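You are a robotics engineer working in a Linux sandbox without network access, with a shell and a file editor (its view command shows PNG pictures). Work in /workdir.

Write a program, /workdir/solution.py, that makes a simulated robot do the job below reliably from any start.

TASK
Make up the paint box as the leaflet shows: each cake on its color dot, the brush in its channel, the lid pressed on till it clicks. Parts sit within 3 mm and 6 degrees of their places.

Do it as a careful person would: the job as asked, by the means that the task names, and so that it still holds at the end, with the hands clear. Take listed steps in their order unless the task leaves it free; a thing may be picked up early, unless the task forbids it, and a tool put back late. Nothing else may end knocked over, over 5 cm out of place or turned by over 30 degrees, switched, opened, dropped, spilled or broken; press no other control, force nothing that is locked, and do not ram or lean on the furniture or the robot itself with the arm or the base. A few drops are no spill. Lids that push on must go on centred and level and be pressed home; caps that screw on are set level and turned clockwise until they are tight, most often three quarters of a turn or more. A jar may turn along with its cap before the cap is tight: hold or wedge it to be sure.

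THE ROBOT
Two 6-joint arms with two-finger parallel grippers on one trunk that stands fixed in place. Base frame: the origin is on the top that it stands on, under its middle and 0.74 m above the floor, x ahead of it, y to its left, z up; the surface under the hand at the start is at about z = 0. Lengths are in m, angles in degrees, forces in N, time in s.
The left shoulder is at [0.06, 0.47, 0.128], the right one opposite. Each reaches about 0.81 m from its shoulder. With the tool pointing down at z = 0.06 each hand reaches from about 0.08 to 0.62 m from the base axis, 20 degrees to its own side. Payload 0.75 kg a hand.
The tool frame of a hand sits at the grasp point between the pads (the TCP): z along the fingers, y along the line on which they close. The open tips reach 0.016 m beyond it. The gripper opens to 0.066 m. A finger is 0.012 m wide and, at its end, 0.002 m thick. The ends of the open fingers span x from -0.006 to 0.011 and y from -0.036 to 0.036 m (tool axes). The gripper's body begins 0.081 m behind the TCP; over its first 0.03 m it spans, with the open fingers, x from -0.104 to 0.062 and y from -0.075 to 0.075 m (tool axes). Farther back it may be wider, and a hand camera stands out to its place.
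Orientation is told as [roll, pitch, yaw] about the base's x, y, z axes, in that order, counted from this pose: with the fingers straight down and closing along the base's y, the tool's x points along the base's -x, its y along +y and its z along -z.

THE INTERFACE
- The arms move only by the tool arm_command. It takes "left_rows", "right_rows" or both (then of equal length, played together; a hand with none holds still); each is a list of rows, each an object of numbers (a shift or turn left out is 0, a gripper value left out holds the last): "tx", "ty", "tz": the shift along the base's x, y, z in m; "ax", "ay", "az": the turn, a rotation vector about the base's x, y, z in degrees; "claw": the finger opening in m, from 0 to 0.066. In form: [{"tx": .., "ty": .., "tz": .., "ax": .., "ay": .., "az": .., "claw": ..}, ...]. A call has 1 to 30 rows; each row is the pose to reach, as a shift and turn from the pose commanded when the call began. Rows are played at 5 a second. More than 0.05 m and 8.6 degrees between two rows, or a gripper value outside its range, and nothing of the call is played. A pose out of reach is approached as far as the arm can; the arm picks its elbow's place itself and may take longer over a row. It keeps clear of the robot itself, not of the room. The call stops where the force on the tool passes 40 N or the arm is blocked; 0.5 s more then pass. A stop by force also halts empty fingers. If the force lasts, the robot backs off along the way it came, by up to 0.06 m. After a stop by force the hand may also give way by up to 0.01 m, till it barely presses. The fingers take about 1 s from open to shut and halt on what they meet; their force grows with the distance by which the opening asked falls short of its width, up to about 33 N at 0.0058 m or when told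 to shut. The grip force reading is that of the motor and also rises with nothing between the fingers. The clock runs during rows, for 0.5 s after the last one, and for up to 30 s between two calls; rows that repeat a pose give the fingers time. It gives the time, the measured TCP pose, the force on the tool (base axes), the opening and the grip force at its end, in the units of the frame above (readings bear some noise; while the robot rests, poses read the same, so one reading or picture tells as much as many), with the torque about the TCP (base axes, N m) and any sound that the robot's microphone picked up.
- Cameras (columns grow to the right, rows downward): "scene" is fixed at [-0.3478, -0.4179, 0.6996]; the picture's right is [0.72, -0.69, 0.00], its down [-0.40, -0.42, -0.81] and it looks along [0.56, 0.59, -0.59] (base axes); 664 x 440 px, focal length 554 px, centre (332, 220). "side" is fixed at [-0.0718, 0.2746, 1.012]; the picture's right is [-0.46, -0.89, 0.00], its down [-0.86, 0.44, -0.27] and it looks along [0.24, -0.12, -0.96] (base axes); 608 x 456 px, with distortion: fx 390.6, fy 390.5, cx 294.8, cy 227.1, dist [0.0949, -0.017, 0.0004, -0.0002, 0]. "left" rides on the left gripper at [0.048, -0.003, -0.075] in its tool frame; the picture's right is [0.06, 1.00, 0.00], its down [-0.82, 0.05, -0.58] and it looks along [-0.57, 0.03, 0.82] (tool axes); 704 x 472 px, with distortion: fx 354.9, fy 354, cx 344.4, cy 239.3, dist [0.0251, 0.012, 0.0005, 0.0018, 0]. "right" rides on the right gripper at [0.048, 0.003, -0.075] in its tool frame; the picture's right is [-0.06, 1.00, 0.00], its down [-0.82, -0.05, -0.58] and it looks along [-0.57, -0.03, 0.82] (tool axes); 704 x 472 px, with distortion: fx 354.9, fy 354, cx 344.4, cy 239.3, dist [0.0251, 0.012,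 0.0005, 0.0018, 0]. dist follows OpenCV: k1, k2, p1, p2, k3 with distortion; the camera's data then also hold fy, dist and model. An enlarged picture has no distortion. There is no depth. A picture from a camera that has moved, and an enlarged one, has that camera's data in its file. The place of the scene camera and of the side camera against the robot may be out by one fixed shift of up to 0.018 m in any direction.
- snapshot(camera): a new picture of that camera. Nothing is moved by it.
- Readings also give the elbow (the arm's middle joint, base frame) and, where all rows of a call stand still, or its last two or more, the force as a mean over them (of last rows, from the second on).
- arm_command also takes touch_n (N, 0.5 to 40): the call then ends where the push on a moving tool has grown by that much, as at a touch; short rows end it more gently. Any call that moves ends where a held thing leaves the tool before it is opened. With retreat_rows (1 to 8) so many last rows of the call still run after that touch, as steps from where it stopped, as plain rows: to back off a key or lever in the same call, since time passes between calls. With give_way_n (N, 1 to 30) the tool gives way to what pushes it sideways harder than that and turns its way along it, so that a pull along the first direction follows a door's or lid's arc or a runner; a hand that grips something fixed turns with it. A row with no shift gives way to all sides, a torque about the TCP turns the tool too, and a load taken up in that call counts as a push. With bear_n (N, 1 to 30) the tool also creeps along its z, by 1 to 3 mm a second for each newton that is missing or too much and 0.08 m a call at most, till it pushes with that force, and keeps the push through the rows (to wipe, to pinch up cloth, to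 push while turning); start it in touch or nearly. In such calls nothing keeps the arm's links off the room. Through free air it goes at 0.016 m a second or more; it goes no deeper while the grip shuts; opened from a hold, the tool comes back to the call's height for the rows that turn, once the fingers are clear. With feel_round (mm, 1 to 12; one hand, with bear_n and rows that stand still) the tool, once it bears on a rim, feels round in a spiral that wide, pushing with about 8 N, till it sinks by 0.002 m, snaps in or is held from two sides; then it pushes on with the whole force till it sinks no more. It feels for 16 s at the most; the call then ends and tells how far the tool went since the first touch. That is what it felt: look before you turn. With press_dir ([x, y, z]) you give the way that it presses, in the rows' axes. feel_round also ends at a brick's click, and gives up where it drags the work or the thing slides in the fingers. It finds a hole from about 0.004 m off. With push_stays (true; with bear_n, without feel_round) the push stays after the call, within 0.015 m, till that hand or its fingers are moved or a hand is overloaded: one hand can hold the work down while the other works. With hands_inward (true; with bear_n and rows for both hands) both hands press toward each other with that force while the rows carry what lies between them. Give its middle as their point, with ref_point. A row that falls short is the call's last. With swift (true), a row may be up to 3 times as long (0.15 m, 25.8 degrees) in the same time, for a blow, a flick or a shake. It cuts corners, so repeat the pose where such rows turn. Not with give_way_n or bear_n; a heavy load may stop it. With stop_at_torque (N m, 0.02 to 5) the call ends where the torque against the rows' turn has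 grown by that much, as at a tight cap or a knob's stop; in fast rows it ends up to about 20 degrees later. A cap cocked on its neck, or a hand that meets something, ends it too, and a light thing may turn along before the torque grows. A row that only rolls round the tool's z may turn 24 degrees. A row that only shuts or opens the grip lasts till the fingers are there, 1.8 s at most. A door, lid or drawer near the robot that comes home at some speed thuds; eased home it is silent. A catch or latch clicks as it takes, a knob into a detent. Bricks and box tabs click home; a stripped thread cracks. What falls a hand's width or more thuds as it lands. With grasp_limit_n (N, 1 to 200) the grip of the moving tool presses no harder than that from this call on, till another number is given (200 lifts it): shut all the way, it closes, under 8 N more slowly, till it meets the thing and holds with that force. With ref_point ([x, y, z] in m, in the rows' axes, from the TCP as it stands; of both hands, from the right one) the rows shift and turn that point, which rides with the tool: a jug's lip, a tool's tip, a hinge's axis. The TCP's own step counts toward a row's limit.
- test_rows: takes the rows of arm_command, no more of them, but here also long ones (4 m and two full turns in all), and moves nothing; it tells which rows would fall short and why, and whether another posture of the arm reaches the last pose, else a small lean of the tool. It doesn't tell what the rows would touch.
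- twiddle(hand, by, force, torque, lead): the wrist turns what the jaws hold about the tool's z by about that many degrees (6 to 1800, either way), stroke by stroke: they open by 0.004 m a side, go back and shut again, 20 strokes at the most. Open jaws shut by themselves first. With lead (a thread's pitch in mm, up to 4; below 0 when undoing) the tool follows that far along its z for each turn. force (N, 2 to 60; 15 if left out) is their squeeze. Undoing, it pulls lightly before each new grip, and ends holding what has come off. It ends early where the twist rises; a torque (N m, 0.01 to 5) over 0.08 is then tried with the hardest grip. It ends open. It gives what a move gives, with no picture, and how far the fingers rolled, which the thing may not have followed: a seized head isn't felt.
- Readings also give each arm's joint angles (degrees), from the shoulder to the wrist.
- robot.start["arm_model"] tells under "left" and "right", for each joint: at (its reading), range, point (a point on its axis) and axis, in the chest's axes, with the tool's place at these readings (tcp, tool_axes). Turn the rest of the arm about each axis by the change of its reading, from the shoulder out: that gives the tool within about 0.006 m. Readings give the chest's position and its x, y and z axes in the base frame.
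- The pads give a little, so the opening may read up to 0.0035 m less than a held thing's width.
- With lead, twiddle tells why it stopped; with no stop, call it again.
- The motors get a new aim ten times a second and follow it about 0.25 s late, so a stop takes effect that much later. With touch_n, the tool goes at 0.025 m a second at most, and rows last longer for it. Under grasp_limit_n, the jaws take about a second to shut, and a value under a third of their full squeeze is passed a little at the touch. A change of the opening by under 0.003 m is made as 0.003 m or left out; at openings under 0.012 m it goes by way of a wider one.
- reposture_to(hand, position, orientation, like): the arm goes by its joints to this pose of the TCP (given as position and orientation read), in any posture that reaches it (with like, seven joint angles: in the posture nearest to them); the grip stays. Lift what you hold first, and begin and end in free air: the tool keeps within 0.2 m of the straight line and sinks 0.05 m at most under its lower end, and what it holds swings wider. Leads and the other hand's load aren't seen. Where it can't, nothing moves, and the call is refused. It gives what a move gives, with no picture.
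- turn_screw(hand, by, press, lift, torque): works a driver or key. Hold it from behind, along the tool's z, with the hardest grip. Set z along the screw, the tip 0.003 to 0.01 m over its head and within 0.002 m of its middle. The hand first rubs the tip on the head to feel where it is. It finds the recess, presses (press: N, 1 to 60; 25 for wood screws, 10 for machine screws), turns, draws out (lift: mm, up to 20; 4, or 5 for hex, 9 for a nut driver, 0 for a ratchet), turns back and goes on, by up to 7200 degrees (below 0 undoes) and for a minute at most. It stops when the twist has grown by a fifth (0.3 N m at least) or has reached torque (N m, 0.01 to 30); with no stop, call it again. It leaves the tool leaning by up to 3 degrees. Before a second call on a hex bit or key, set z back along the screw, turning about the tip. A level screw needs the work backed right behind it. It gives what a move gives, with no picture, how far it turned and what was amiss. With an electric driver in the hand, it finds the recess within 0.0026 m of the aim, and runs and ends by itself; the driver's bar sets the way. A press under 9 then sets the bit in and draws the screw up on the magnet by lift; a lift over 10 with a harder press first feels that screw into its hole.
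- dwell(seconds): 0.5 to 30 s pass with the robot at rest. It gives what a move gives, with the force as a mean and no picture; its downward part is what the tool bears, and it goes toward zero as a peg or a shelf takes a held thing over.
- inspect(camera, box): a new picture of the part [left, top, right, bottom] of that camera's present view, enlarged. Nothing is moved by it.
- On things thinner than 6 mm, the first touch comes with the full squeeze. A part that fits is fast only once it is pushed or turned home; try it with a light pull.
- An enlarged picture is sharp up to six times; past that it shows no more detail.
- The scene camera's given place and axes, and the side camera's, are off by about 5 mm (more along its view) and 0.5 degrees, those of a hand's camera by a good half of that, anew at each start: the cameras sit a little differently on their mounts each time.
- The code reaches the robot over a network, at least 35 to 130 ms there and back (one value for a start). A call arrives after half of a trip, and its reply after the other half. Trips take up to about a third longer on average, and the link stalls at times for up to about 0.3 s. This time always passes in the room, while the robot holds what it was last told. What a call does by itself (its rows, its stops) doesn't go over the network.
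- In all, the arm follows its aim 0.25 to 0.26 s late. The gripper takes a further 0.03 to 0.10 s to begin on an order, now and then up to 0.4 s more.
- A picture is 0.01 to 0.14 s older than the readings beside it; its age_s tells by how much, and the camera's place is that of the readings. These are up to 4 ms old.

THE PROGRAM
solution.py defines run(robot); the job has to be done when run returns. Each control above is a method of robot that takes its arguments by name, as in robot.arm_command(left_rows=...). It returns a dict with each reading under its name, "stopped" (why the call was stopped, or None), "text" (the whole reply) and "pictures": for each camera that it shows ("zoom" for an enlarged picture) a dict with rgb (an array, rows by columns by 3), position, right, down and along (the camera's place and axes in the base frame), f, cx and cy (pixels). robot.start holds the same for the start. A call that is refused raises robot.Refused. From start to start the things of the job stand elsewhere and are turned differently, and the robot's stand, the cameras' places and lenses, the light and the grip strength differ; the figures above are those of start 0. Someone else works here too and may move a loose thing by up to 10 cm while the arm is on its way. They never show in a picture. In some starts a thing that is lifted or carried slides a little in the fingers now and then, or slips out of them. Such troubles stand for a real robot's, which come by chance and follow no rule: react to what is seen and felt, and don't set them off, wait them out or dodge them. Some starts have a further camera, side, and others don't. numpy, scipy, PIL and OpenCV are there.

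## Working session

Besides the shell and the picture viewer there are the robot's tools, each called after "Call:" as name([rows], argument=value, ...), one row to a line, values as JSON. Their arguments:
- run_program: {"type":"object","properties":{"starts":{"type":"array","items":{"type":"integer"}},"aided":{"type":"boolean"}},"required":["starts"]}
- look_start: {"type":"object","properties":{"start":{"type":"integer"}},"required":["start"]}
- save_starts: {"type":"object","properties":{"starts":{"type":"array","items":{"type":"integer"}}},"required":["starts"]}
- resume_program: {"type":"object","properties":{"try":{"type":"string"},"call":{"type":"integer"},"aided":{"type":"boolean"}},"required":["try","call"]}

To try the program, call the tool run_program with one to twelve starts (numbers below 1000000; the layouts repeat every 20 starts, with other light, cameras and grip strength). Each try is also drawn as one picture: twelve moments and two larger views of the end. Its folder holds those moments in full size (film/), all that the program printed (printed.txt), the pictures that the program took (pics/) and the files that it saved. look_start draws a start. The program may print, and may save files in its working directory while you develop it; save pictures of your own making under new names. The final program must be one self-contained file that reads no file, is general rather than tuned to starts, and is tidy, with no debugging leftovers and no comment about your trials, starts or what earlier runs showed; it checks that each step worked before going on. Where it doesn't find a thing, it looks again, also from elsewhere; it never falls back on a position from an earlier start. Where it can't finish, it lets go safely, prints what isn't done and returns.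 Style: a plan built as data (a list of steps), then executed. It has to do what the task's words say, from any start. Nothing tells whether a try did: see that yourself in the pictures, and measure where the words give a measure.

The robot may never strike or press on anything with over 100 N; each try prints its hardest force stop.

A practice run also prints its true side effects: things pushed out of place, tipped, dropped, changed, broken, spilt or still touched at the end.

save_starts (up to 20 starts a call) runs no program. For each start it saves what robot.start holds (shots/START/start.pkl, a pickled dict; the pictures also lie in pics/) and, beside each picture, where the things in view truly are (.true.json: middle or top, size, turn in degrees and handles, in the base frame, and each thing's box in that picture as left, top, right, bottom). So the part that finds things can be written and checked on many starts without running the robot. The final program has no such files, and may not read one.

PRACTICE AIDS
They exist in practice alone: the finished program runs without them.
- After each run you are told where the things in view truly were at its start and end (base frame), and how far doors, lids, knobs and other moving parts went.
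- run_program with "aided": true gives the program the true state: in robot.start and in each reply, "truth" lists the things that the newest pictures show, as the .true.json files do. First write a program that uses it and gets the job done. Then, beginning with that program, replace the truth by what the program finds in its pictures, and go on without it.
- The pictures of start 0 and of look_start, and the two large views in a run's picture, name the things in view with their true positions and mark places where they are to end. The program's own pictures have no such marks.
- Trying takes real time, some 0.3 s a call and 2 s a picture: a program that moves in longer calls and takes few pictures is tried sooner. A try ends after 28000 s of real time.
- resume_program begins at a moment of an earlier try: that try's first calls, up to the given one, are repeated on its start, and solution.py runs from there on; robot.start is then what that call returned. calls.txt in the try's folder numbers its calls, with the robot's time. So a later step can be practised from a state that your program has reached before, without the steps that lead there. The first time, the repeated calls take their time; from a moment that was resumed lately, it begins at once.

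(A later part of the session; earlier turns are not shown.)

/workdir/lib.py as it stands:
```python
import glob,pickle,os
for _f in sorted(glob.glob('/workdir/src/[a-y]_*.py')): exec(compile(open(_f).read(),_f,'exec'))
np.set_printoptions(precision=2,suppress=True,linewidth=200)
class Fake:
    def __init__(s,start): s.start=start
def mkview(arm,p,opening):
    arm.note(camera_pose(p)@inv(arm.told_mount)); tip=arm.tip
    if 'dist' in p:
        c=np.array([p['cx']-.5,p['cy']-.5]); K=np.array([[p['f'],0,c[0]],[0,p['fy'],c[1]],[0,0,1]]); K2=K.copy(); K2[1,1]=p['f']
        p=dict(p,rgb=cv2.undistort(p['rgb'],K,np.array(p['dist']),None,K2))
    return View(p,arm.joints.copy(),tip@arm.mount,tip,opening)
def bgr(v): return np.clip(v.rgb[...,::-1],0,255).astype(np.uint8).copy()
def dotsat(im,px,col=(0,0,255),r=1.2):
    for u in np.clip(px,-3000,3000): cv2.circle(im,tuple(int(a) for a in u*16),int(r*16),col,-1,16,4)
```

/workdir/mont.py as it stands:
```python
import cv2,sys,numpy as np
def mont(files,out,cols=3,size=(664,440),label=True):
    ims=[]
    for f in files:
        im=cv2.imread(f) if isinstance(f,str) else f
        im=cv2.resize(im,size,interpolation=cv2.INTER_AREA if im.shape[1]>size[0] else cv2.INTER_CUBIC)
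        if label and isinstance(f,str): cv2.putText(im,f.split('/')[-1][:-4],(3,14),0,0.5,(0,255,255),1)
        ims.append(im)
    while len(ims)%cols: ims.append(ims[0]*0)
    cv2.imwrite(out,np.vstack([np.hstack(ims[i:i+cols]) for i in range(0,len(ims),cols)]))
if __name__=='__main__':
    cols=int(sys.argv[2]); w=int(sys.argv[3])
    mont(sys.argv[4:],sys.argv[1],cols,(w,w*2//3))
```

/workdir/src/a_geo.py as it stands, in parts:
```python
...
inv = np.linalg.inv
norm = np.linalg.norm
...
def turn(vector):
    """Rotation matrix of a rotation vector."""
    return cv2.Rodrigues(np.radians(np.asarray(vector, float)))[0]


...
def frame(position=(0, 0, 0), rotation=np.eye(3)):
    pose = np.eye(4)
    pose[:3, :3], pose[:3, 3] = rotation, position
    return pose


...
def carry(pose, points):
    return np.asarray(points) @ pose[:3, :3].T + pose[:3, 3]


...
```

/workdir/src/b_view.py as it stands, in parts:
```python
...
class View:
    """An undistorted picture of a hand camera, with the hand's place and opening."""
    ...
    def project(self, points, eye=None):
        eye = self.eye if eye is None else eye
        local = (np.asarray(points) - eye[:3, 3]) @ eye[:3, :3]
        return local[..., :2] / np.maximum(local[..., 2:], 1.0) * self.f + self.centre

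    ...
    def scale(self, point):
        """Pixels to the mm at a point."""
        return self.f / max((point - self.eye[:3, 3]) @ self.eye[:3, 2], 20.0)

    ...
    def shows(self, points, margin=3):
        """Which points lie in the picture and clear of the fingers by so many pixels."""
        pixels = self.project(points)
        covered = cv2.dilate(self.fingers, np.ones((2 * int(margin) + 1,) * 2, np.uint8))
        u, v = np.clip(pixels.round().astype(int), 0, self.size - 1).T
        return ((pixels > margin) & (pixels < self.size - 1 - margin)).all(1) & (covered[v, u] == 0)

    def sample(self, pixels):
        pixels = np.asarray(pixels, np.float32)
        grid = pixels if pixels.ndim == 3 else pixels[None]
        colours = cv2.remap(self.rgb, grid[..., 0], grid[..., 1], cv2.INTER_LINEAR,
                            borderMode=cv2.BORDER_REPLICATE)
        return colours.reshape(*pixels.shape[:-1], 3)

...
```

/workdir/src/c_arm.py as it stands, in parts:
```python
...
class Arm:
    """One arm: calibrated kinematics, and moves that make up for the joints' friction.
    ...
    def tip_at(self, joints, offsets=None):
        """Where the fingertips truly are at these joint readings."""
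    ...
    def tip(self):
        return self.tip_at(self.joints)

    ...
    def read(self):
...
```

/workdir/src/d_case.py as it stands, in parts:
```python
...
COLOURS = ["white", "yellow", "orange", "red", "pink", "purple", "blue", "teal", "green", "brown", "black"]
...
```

```bash
cd /workdir && cat > ds.py <<'E'
exec(open('/workdir/lib.py').read())
from mont import mont
def load(run):
    d=pickle.load(open(run+'/log.pkl','rb'))
    arms={}
    for n in d['cal']:
        a=Arm(Fake(d['start']),n); a.mount,a.offsets,a.case=d['cal'][n]; arms[n]=a
    return d,arms
def view(run,e,arms=None):
    p=dict(e['pic'],rgb=cv2.imread(f"{run}/pics/{e['n']:03d}_zoom.png")[...,::-1])
    if arms is None: v=View(p,e['joints'],e['eye'],e['tip'],e['opening'])
    else:
        a=arms[e['h']]; tip=a.tip_at(e['joints']); v=View(p,e['joints'],tip@a.mount,tip,e['opening'])
    v.n=e['n']; return v
RUNS=['runs/005_start20']+sorted(glob.glob('runs/006_*'))
E
python3 -c "
exec(open('ds.py').read())
r=RUNS[0]; d,arms=load(r)
print([(e['n'],e['tag']) for e in d['log']])
print(d['log'][10]['truth'])
mont([f'{r}/pics/%03d_zoom.png'%e['n'] for e in d['log'] if e['tag']=='survey'],'v/a.png',3,(600,400))
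mont([f'{r}/pics/%03d_zoom.png'%e['n'] for e in d['log'] if e['tag'] in 'AB'],'v/b.png',6,(330,220))
"
```

```text
[(3, 'cal'), (5, 'cal'), (7, 'cal'), (9, 'cal'), (11, 'cal'), (13, 'cal'), (15, 'cal'), (17, 'cal'), (19, 'survey'), (21, 'survey'), (23, 'survey'), (25, 'survey'), (27, 'A'), (29, 'B'), (31, 'A'), (33, 'B'), (35, 'A'), (37, 'B'), (40, 'A'), (44, 'B'), (48, 'A'), (50, 'B'), (52, 'A'), (54, 'B'), (59, 'cal'), (61, 'cal'), (63, 'cal'), (65, 'cal'), (67, 'cal'), (69, 'cal'), (71, 'cal'), (73, 'cal'), (75, 'survey'), (77, 'survey'), (79, 'survey'), (81, 'survey'), (83, 'A'), (85, 'B'), (88, 'A'), (90, 'B'), (92, 'A'), (94, 'B'), (97, 'A'), (99, 'B'), (101, 'A'), (103, 'B')]
[{'name': 'paint cake', 'centre': [0.091, 0.337, 0.007], 'size': [0.02, 0.031, 0.013], 'yaw': -145.0, 'tilt': 0, 'foot_top_z': [0.0, 0.013]}, {'name': 'paint cake', 'centre': [0.27, -0.166, 0.016], 'size': [0.02, 0.031, 0.013], 'yaw': 0.0, 'tilt': 0, 'foot_top_z': [0.009, 0.022]}, {'name': 'paint cake', 'centre': [0.278, 0.285, 0.016], 'size': [0.02, 0.031, 0.013], 'yaw': 56.0, 'tilt': 0, 'foot_top_z': [0.009, 0.022]}, {'name': 'paint cake', 'centre': [0.405, -0.245, 0.011], 'size': [0.02, 0.031, 0.013], 'yaw': -31.0, 'tilt': 17, 'foot_top_z': [0.0, 0.023]}, {'name': 'paint cake', 'centre': [0.401, -0.189, 0.016], 'size': [0.02, 0.031, 0.013], 'yaw': 3.0, 'tilt': 0, 'foot_top_z': [0.009, 0.022]}, {'name': 'paint cake', 'centre': [0.2, 0.255, 0.016], 'size': [0.02, 0.031, 0.013], 'yaw': -142.0, 'tilt': 0, 'foot_top_z': [0.009, 0.022]}, {'name': 'paint cake', 'centre': [0.281, -0.243, 0.011], 'size': [0.02, 0.031, 0.013], 'yaw': -53.0, 'tilt': 19, 'foot_top_z': [0.0, 0.023]}, {'name': 'paint cake', 'centre': [0.362, 0.26, 0.016], 'size': [0.02, 0.031, 0.013], 'yaw': -86.0, 'tilt': 0, 'foot_top_z':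 [0.009, 0.022]}, {'name': 'paint cake', 'centre': [0.242, -0.116, 0.016], 'size': [0.02, 0.031, 0.013], 'yaw': 61.0, 'tilt': 0, 'foot_top_z': [0.009, 0.022]}, {'name': 'paint cake', 'centre': [0.384, 0.383, 0.007], 'size': [0.02, 0.031, 0.013], 'yaw': -98.0, 'tilt': 0, 'foot_top_z': [0.0, 0.013]}, {'name': 'paint cake', 'centre': [0.397, 0.306, 0.016], 'size': [0.02, 0.031, 0.013], 'yaw': 51.0, 'tilt': 0, 'foot_top_z': [0.009, 0.022]}, {'name': 'paint brush', 'centre': [0.202, 0.07, 0.022], 'size': [0.182, 0.009, 0.009], 'yaw': -90.0, 'tilt': 0, 'foot_top_z': [0.017, 0.026]}, {'name': 'paint case lid', 'centre': [0.363, 0.07, 0.018], 'size': [0.273, 0.058, 0.017], 'yaw': -90.0, 'tilt': 0, 'foot_top_z': [0.009, 0.026]}, {'name': 'day cup', 'centre': [0.21, -0.397, 0.015], 'size': [0.038, 0.038, 0.03], 'yaw': -90.0, 'tilt': 0, 'foot_top_z': [0.0, 0.03]}, {'name': 'day cup', 'centre': [0.21, -0.324, 0.015], 'size': [0.038, 0.038, 0.03], 'yaw': -90.0, 'tilt': 0, 'foot_top_z': [0.0, 0.03]}, {'name': 'day cup', 'centre': [0.28, -0.375, 0.015], 'size': [0.038, 0.038, 0.03], 'yaw': -90.0, 'tilt': 0, 'foot_top_z': [0.0, 0.03]}][ WARN:0@0.044] global loadsave.cpp:275 findDecoder imread_('runs/005_start20/pics/023_zoom.png'): can't open/read file: check file path/integrity
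Traceback (most recent call last):
  File "<string>", line 6, in <module>
    mont([f'{r}/pics/%03d_zoom.png'%e['n'] for e in d['log'] if e['tag']=='survey'],'v/a.png',3,(600,400))
    ~~~~^^^^^^^^^^^^^^^^^^^^^^^^^^^^^^^^^^^^^^^^^^^^^^^^^^^^^^^^^^^^^^^^^^^^^^^^^^^^^^^^^^^^^^^^^^^^^^^^^^
  File "/workdir/mont.py", line 6, in mont
    im=cv2.resize(im,size,interpolation=cv2.INTER_AREA if im.shape[1]>size[0] else cv2.INTER_CUBIC)
                                                          ^^^^^^^^
AttributeError: 'NoneType' object has no attribute 'shape'
```

View /workdir/v/a.png

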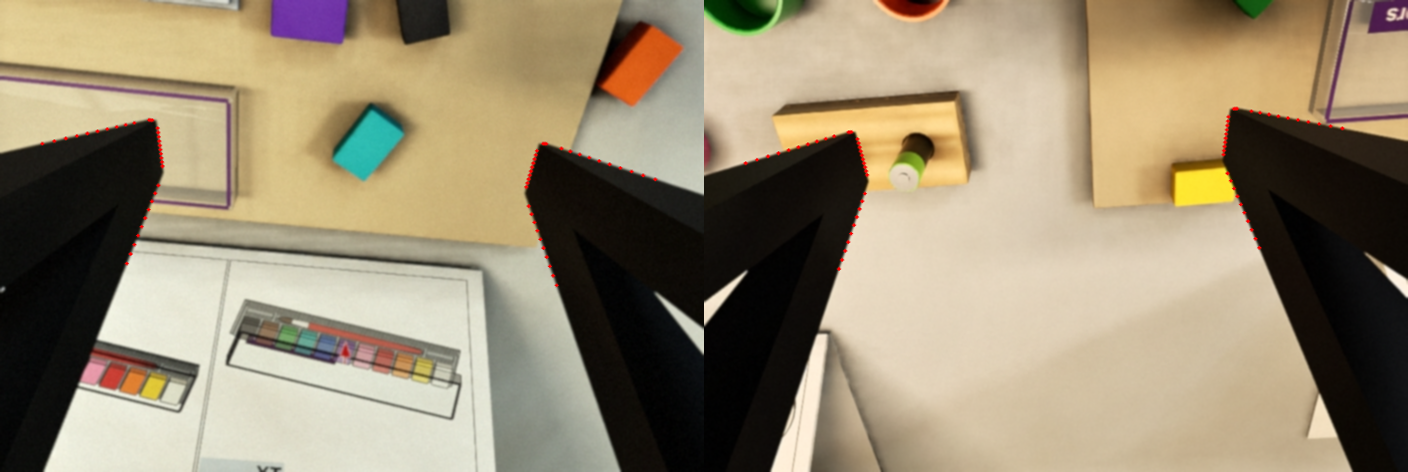

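View /workdir/v/b.png

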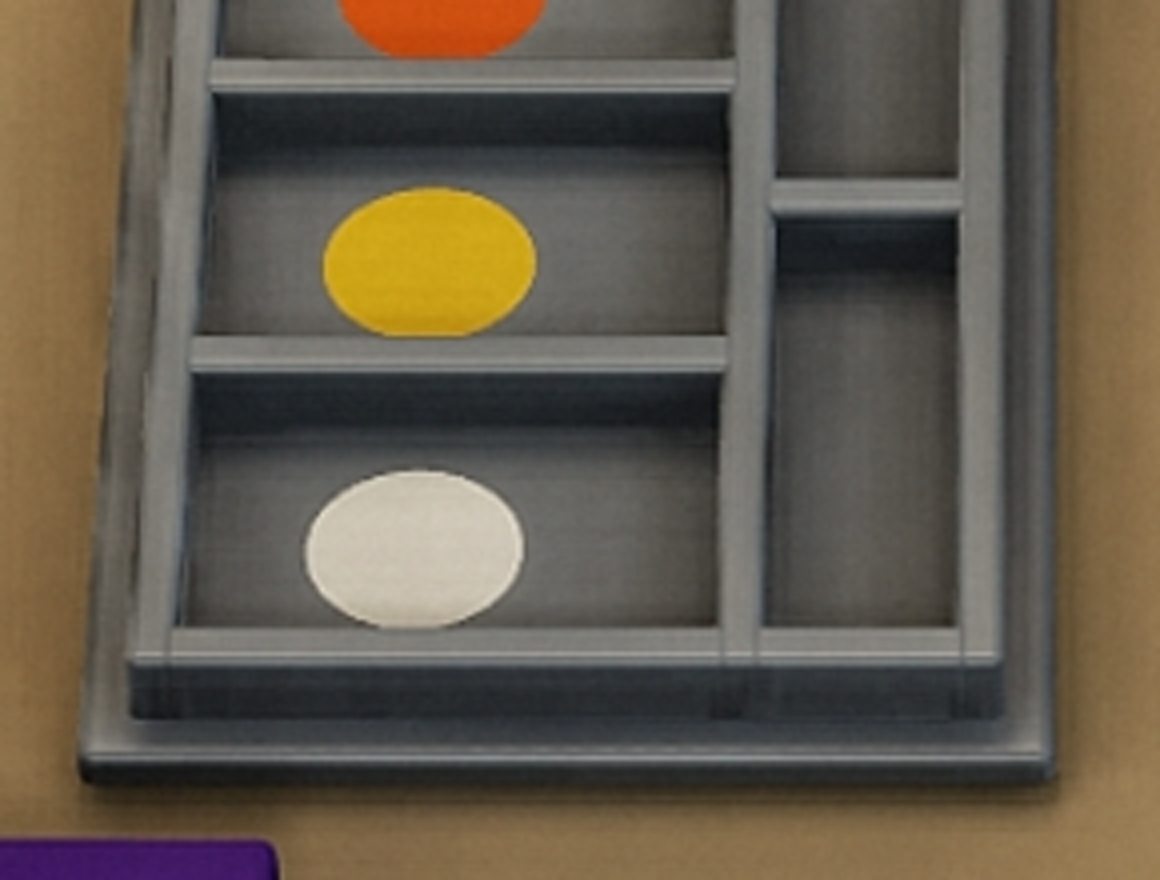

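```bash
cd /workdir && ls runs/005_start20 runs/005_start20/pics | head -120 | tr '\n' ' '; echo; head -30 runs/005_start20/calls.txt | cut -c1-150; ls runs/006_start22/pics | wc -l
```

```text
runs/005_start20: calls.txt film film.png log.pkl pics printed.txt solution.py  runs/005_start20/pics: 000_left.json 000_left.png 000_right.json 000_right.png 000_scene.json 000_scene.png 000_side.json 000_side.png 004_zoom.json 004_zoom.png 006_zoom.json 006_zoom.png 009_zoom.json 009_zoom.png 011_zoom.json 011_zoom.png 014_zoom.json 014_zoom.png 016_zoom.json 016_zoom.png 019_zoom.json 019_zoom.png 021_zoom.json 021_zoom.png 024_zoom.json 024_zoom.png 026_zoom.json 026_zoom.png 028_zoom.json 028_zoom.png 031_zoom.json 031_zoom.png 033_zoom.json 033_zoom.png 035_zoom.json 035_zoom.png 038_zoom.json 038_zoom.png 040_zoom.json 040_zoom.png 043_zoom.json 043_zoom.png 045_zoom.json 045_zoom.png 049_zoom.json 049_zoom.png 055_zoom.json 055_zoom.png 060_zoom.json 060_zoom.png 063_zoom.json 063_zoom.png 065_zoom.json 065_zoom.png 068_zoom.json 068_zoom.png 074_zoom.json 074_zoom.png 077_zoom.json 077_zoom.png 079_zoom.json 079_zoom.png 082_zoom.json 082_zoom.png 084_zoom.json 084_zoom.png 087_zoom.json 087_zoom.png 089_zoom.json 089_zoom.png 091_zoom.json 091_zoom.png 094_zoom.json 094_zoom.png 096_zoom.json 096_zoom.png 098_zoom.json 098_zoom.png 100_zoom.json 100_zoom.png 103_zoom.json 103_zoom.png 105_zoom.json 105_zoom.png 109_zoom.json 109_zoom.png 111_zoom.json 111_zoom.png 113_zoom.json 113_zoom.png 115_zoom.json 115_zoom.png 119_zoom.json 119_zoom.png 121_zoom.json 121_zoom.png 124_zoom.json 124_zoom.png 126_zoom.json 126_zoom.png 
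1 3.4 s arm_command
2 5.4 s arm_command
3 5.4 s inspect
4 7.8 s arm_command
5 7.8 s inspect
6 11.8 s arm_command
7 11.9 s inspect
8 16.1 s arm_command
9 16.1 s inspect
10 19.1 s arm_command
11 19.2 s inspect
12 23.0 s arm_command
13 23.1 s inspect
14 25.4 s arm_command
15 25.5 s inspect
16 27.5 s arm_command
17 27.6 s inspect
18 33.0 s arm_command
19 33.1 s inspect
20 35.5 s arm_command
21 35.5 s inspect
22 37.5 s arm_command
23 37.6 s inspect
24 39.4 s arm_command
25 39.5 s inspect
26 41.5 s arm_command
27 41.5 s inspect
28 42.3 s arm_command
29 42.4 s inspect
30 45.2 s arm_command
100
```

```bash
cd /workdir && cat > ds.py <<'E'
exec(open('/workdir/lib.py').read())
from mont import mont
def load(run):
    d=pickle.load(open(run+'/log.pkl','rb'))
    fs=sorted(glob.glob(run+'/pics/*_zoom.png'),key=lambda f:int(f.split('/')[-1].split('_')[0]))
    for i,(e,f) in enumerate(zip(d['log'],fs)): e['file']=f; e['i']=i
    if len(fs)!=len(d['log']): print('count mismatch',run,len(fs),len(d['log']))
    arms={}
    for n in d['cal']:
        a=Arm(Fake(d['start']),n); a.mount,a.offsets,a.case=d['cal'][n][:3]
        if len(d['cal'][n])>3: a.base=d['cal'][n][3]
        arms[n]=a
    return d,arms
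def view(e,arms=None):
    p=dict(e['pic'],rgb=cv2.imread(e['file'])[...,::-1])
    if arms is None: v=View(p,e['joints'],e['eye'],e['tip'],e['opening'])
    else:
        a=arms[e['h']]; tip=a.tip_at(e['joints']); v=View(p,e['joints'],tip@a.mount,tip,e['opening'])
    v.n=e['n']; v.i=e['i']; return v
RUNS=['runs/005_start20']+sorted(glob.glob('runs/006_*'))
E
python3 -c "
exec(open('ds.py').read())
r=RUNS[0]; d,arms=load(r)
mont([e['file'] for e in d['log'] if e['tag']=='survey'],'v/a.png',3,(600,400))
mont([e['file'] for e in d['log'] if e['tag'] in 'AB'],'v/b.png',6,(330,220))
"
```

```text
(no output)
```

View /workdir/v/a.png

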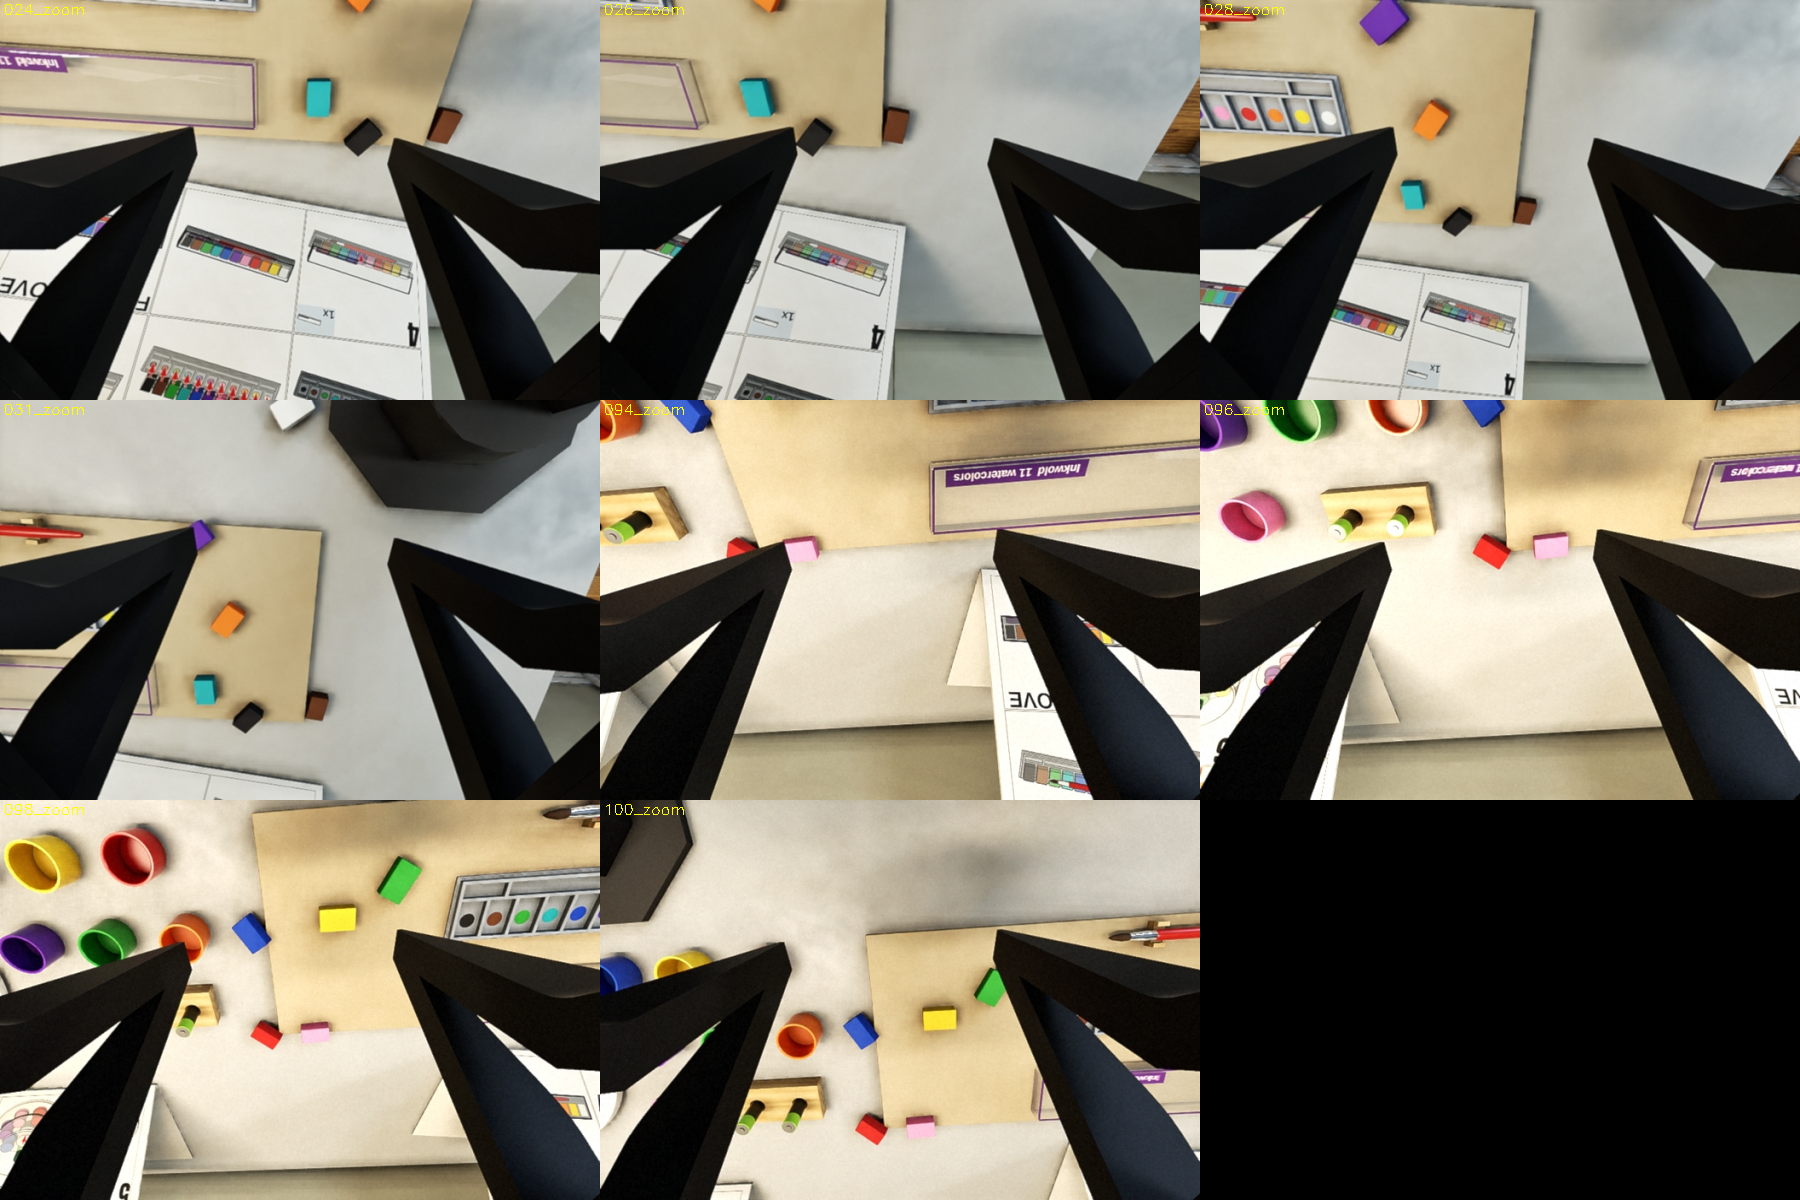

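View /workdir/v/b.png

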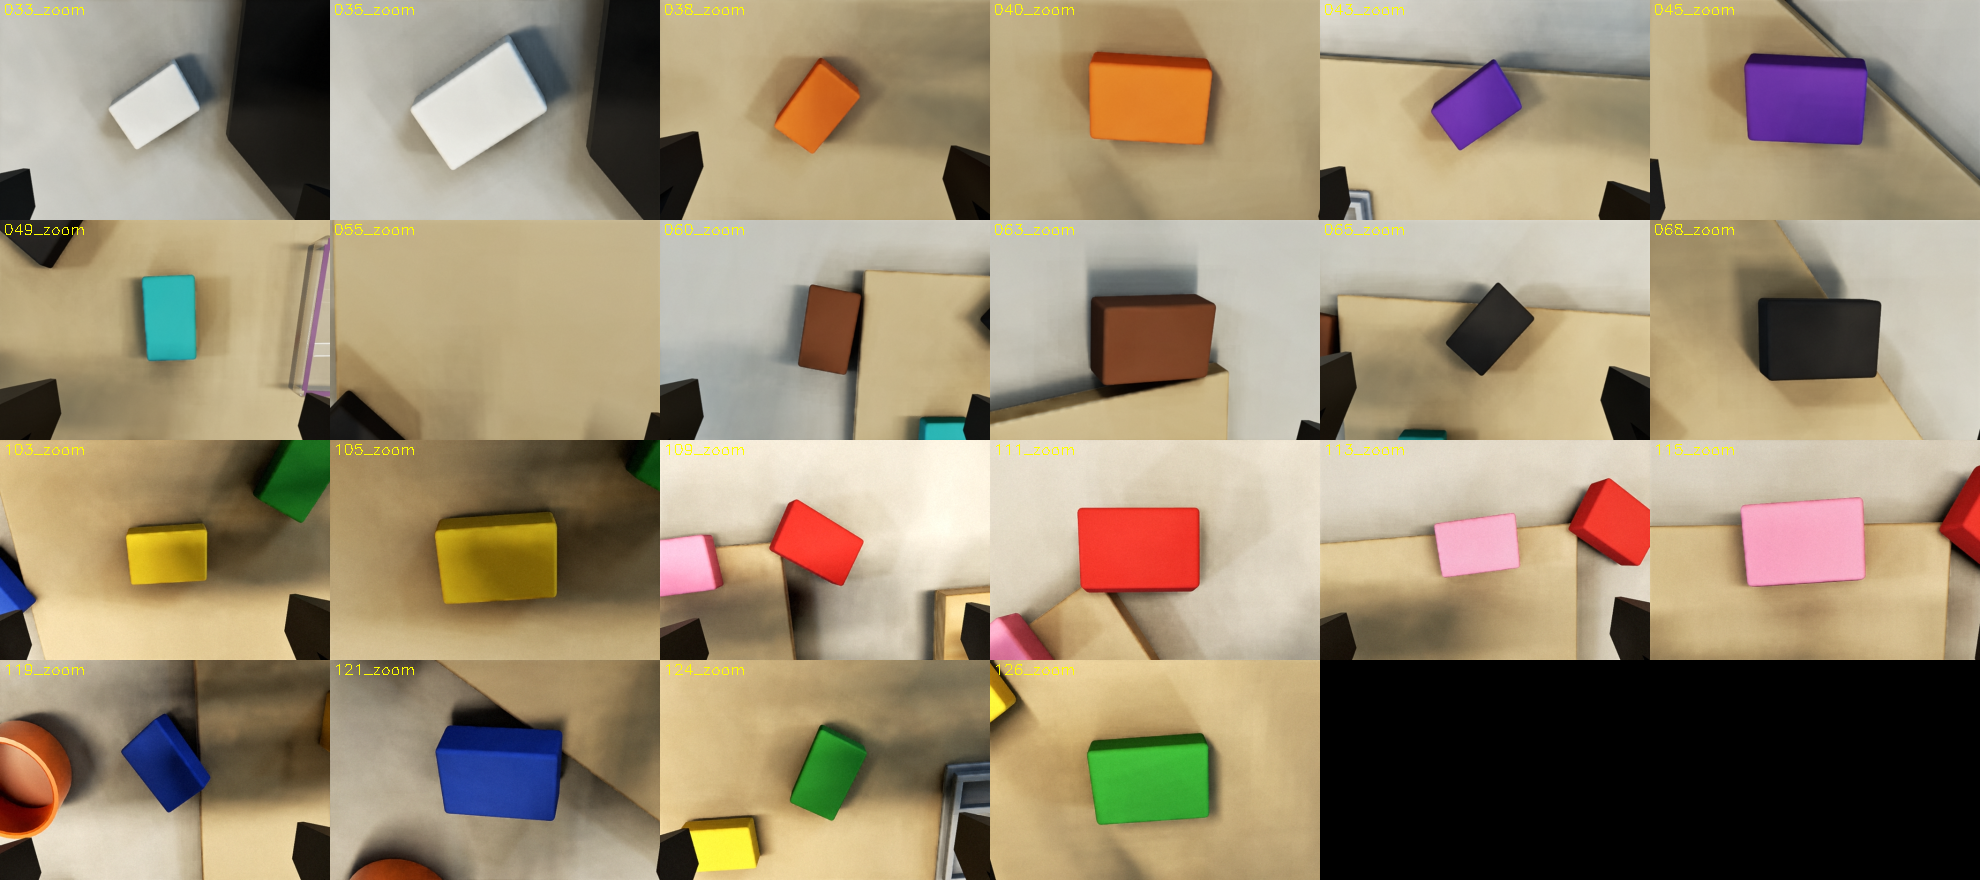

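```bash
cd /workdir && python3 -c "
exec(open('ds.py').read())
ims=[];im2=[]
for r in RUNS:
    d,arms=load(r)
    A=[e for e in d['log'] if e['tag']=='A']
    ims.append(A[0]['file'])
    S=[e for e in d['log'] if e['tag']=='survey']
    im2.append(S[2]['file'])
    print(r,[ (int(t['centre'][0]*1000),int(t['centre'][1]*1000),t['tilt']) for t in d['start']['truth'] if t['name']=='paint cake'][:1], len([t for t in d['start']['truth'] if t['name']=='paint cake']))
mont(ims,'v/a.png',5,(330,220)); mont(im2[1:],'v/b.png',4,(480,320))
"
```

```text
runs/005_start20 [(91, 337, 0)] 11
runs/006_start22 [(268, 348, 0)] 11
runs/006_start23 [(194, 274, 34)] 11
runs/006_start25 [(250, 247, 0)] 11
runs/006_start26 [(188, 230, 0)] 11
runs/006_start27 [(198, 314, 0)] 11
runs/006_start28 [(129, 288, 0)] 11
runs/006_start29 [(192, 345, 0)] 11
runs/006_start31 [(139, 238, 0)] 11
runs/006_start32 [(275, 341, 0)] 11
runs/006_start33 [(229, 245, 0)] 11
runs/006_start34 [(195, 306, 0)] 11
runs/006_start36 [(154, 323, 0)] 11
```

View /workdir/v/a.png

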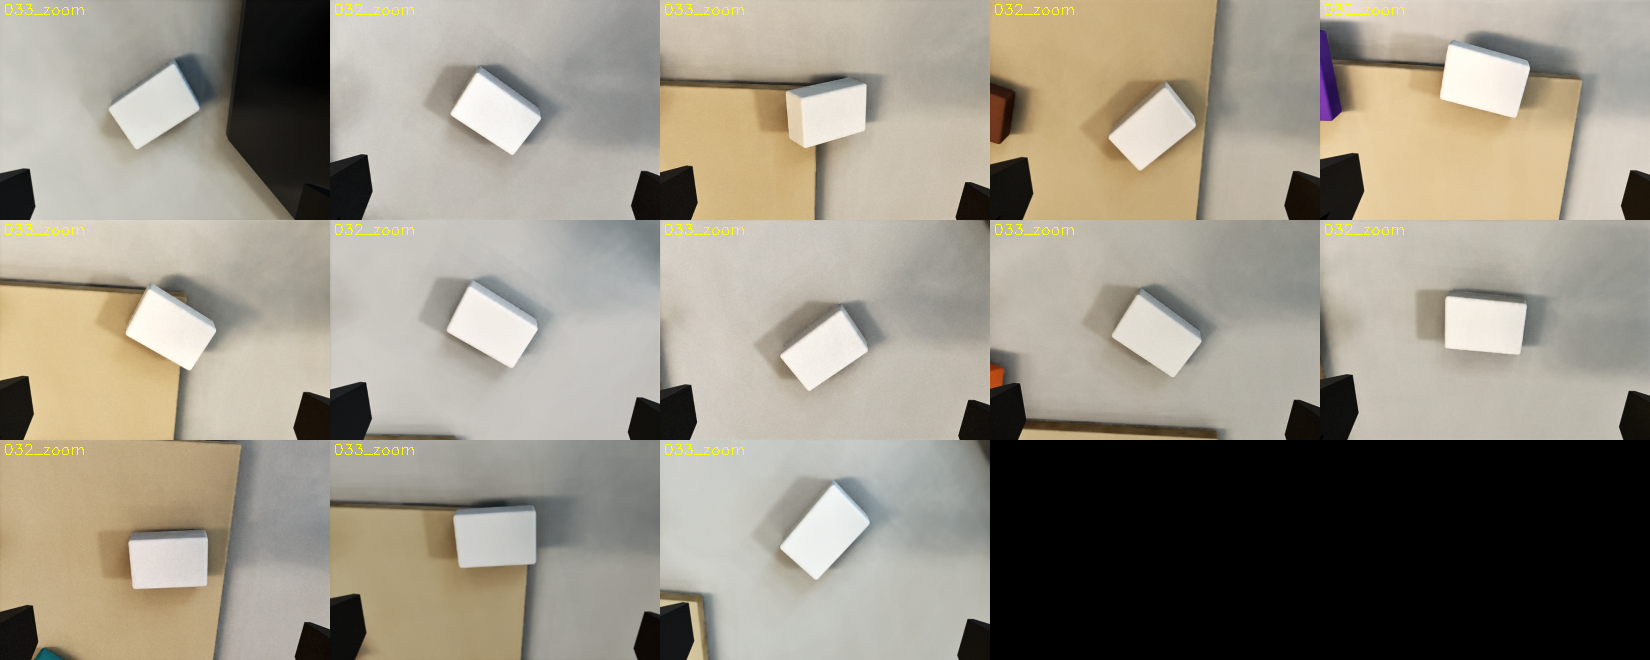

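View /workdir/v/b.png

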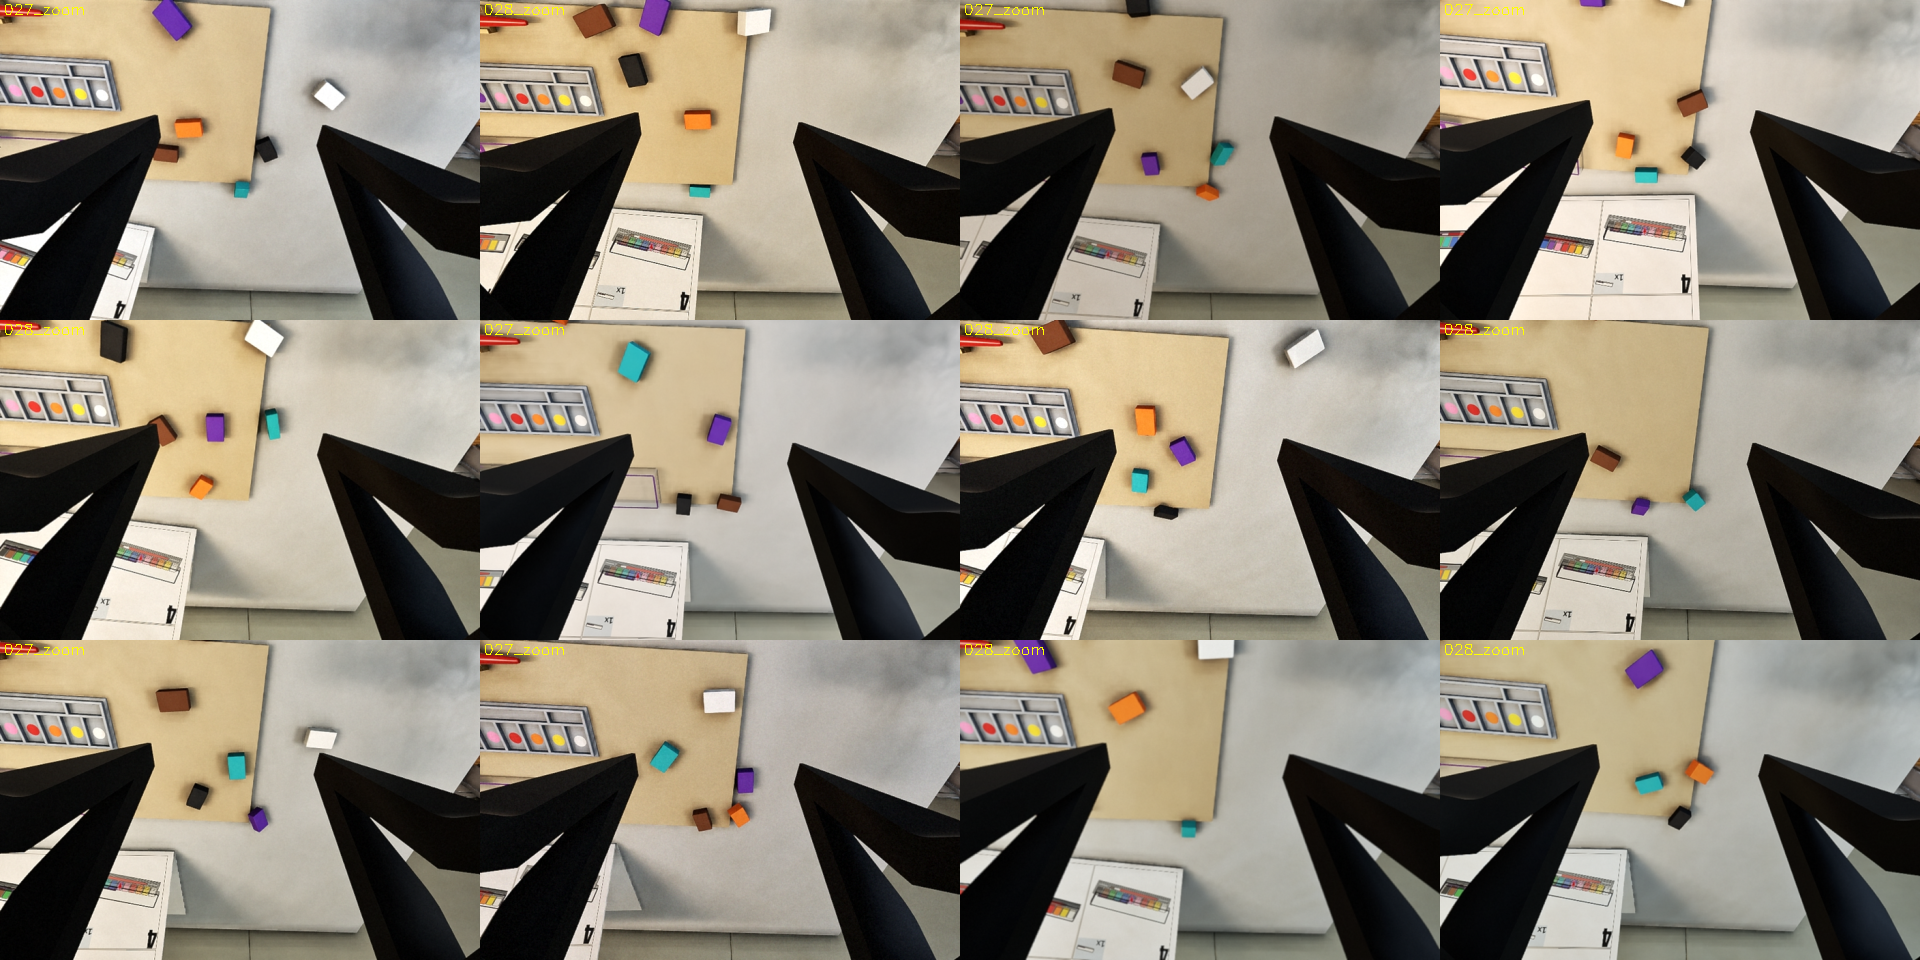

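```bash
cd /workdir && cat >> ds.py <<'E'
def truth_of(e,arm,d):
    """true cake centres in this arm's frame, by colour (matched to the start list)"""
    T0=[t for t in d['start']['truth'] if t['name']=='paint cake']
    cy=[t for t in d['start']['truth'] if t['name']=='paint brush'][0]['centre'][1]*1000
    M=arm.case@inv(frame((272,cy,9)))
    now=[t for t in (e['truth'] or []) if t['name']=='paint cake']
    out={}
    for c,t in zip(COLOURS,T0):
        if any(norm(np.subtract(u['centre'],t['centre']))<0.002 for u in now): out[c]=(carry(M,np.array(t['centre'])*1000),t)
    return out
E
python3 -c "
exec(open('ds.py').read())
S={c:[] for c in COLOURS+['wood','table']}
for r in RUNS:
    d,arms=load(r)
    for e in d['log']:
        if e['tag']=='cal' or e['h'] not in arms: continue
        v=view(e,arms)
        for c,(p,t) in truth_of(e,arms[e['h']],d).items():
            q=p+Z*5
            if not v.shows(q[None],12*v.scale(q))[0]: continue
            u=v.project(q).round().astype(int); k=int(4*v.scale(q))
            hsv=np.median(v.hsv[u[1]-k:u[1]+k+1,u[0]-k:u[0]+k+1].reshape(-1,3),0)
            ring=v.sample(v.project(q+np.array([turn(Z*a)[0] for a in range(0,360,15)])*32))
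            bg=np.percentile(ring.max(1),75)/255
            if c in('red',) and hsv[0]>180: hsv[0]-=360
            S[c].append([*hsv,hsv[2]/bg])
for c in COLOURS:
    a=np.array(S[c]); print(c,len(a),*[np.percentile(a[:,i],[0,2,50,98,100]) for i in range(4)])
"
```

```text
white 43 [ 20.51  21.66  38.24 181.43 183.28] [0.   0.   0.04 0.1  0.1 ] [0.76 0.76 0.94 1.   1.  ] [1.02 1.05 1.19 1.28 1.28]
yellow 55 [44.7  45.22 51.57 60.   60.01] [0.63 0.64 0.81 0.91 0.94] [0.49 0.62 0.95 1.   1.  ] [0.64 0.79 1.09 1.25 1.31]
orange 64 [20.65 20.75 25.9  32.06 33.96] [0.78 0.79 0.83 0.89 0.89] [0.77 0.78 0.94 1.   1.  ] [1.   1.04 1.17 1.29 1.29]
red 50 [1.22 1.34 2.49 4.24 4.36] [0.8  0.8  0.85 0.92 0.93] [0.52 0.63 0.83 1.   1.  ] [0.63 0.64 1.03 1.08 1.11]
pink 54 [326.06 328.98 341.18 348.92 350.51] [0.18 0.19 0.36 0.57 0.6 ] [0.52 0.71 0.94 1.   1.  ] [0.72 0.84 1.1  1.27 1.27]
purple 58 [264.69 264.86 270.04 277.85 277.98] [0.65 0.65 0.69 0.74 0.77] [0.45 0.52 0.63 0.74 0.75] [0.69 0.7  0.78 0.89 0.91]
blue 50 [223.46 224.14 226.3  228.25 228.26] [0.67 0.67 0.75 0.89 0.93] [0.27 0.29 0.7  0.86 0.89] [0.34 0.38 0.81 0.98 0.99]
teal 69 [174.22 174.44 178.9  182.74 182.8 ] [0.7  0.71 0.75 0.8  0.82] [0.49 0.55 0.71 0.81 0.84] [0.7  0.73 0.87 0.93 0.94]
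green 60 [111.08 111.27 116.36 121.2  122.55] [0.65 0.65 0.69 0.81 0.9 ] [0.21 0.38 0.69 0.81 0.83] [0.28 0.43 0.8  0.89 0.89]
brown 55 [18.65 18.79 19.75 20.59 20.61] [0.63 0.64 0.69 0.73 0.74] [0.29 0.3  0.46 0.57 0.58] [0.38 0.38 0.57 0.67 0.67]
black 59 [ 18.71  19.22  31.03 198.36 229.64] [0.02 0.03 0.13 0.27 0.27] [0.08 0.1  0.15 0.2  0.22] [0.12 0.13 0.19 0.24 0.25]
```

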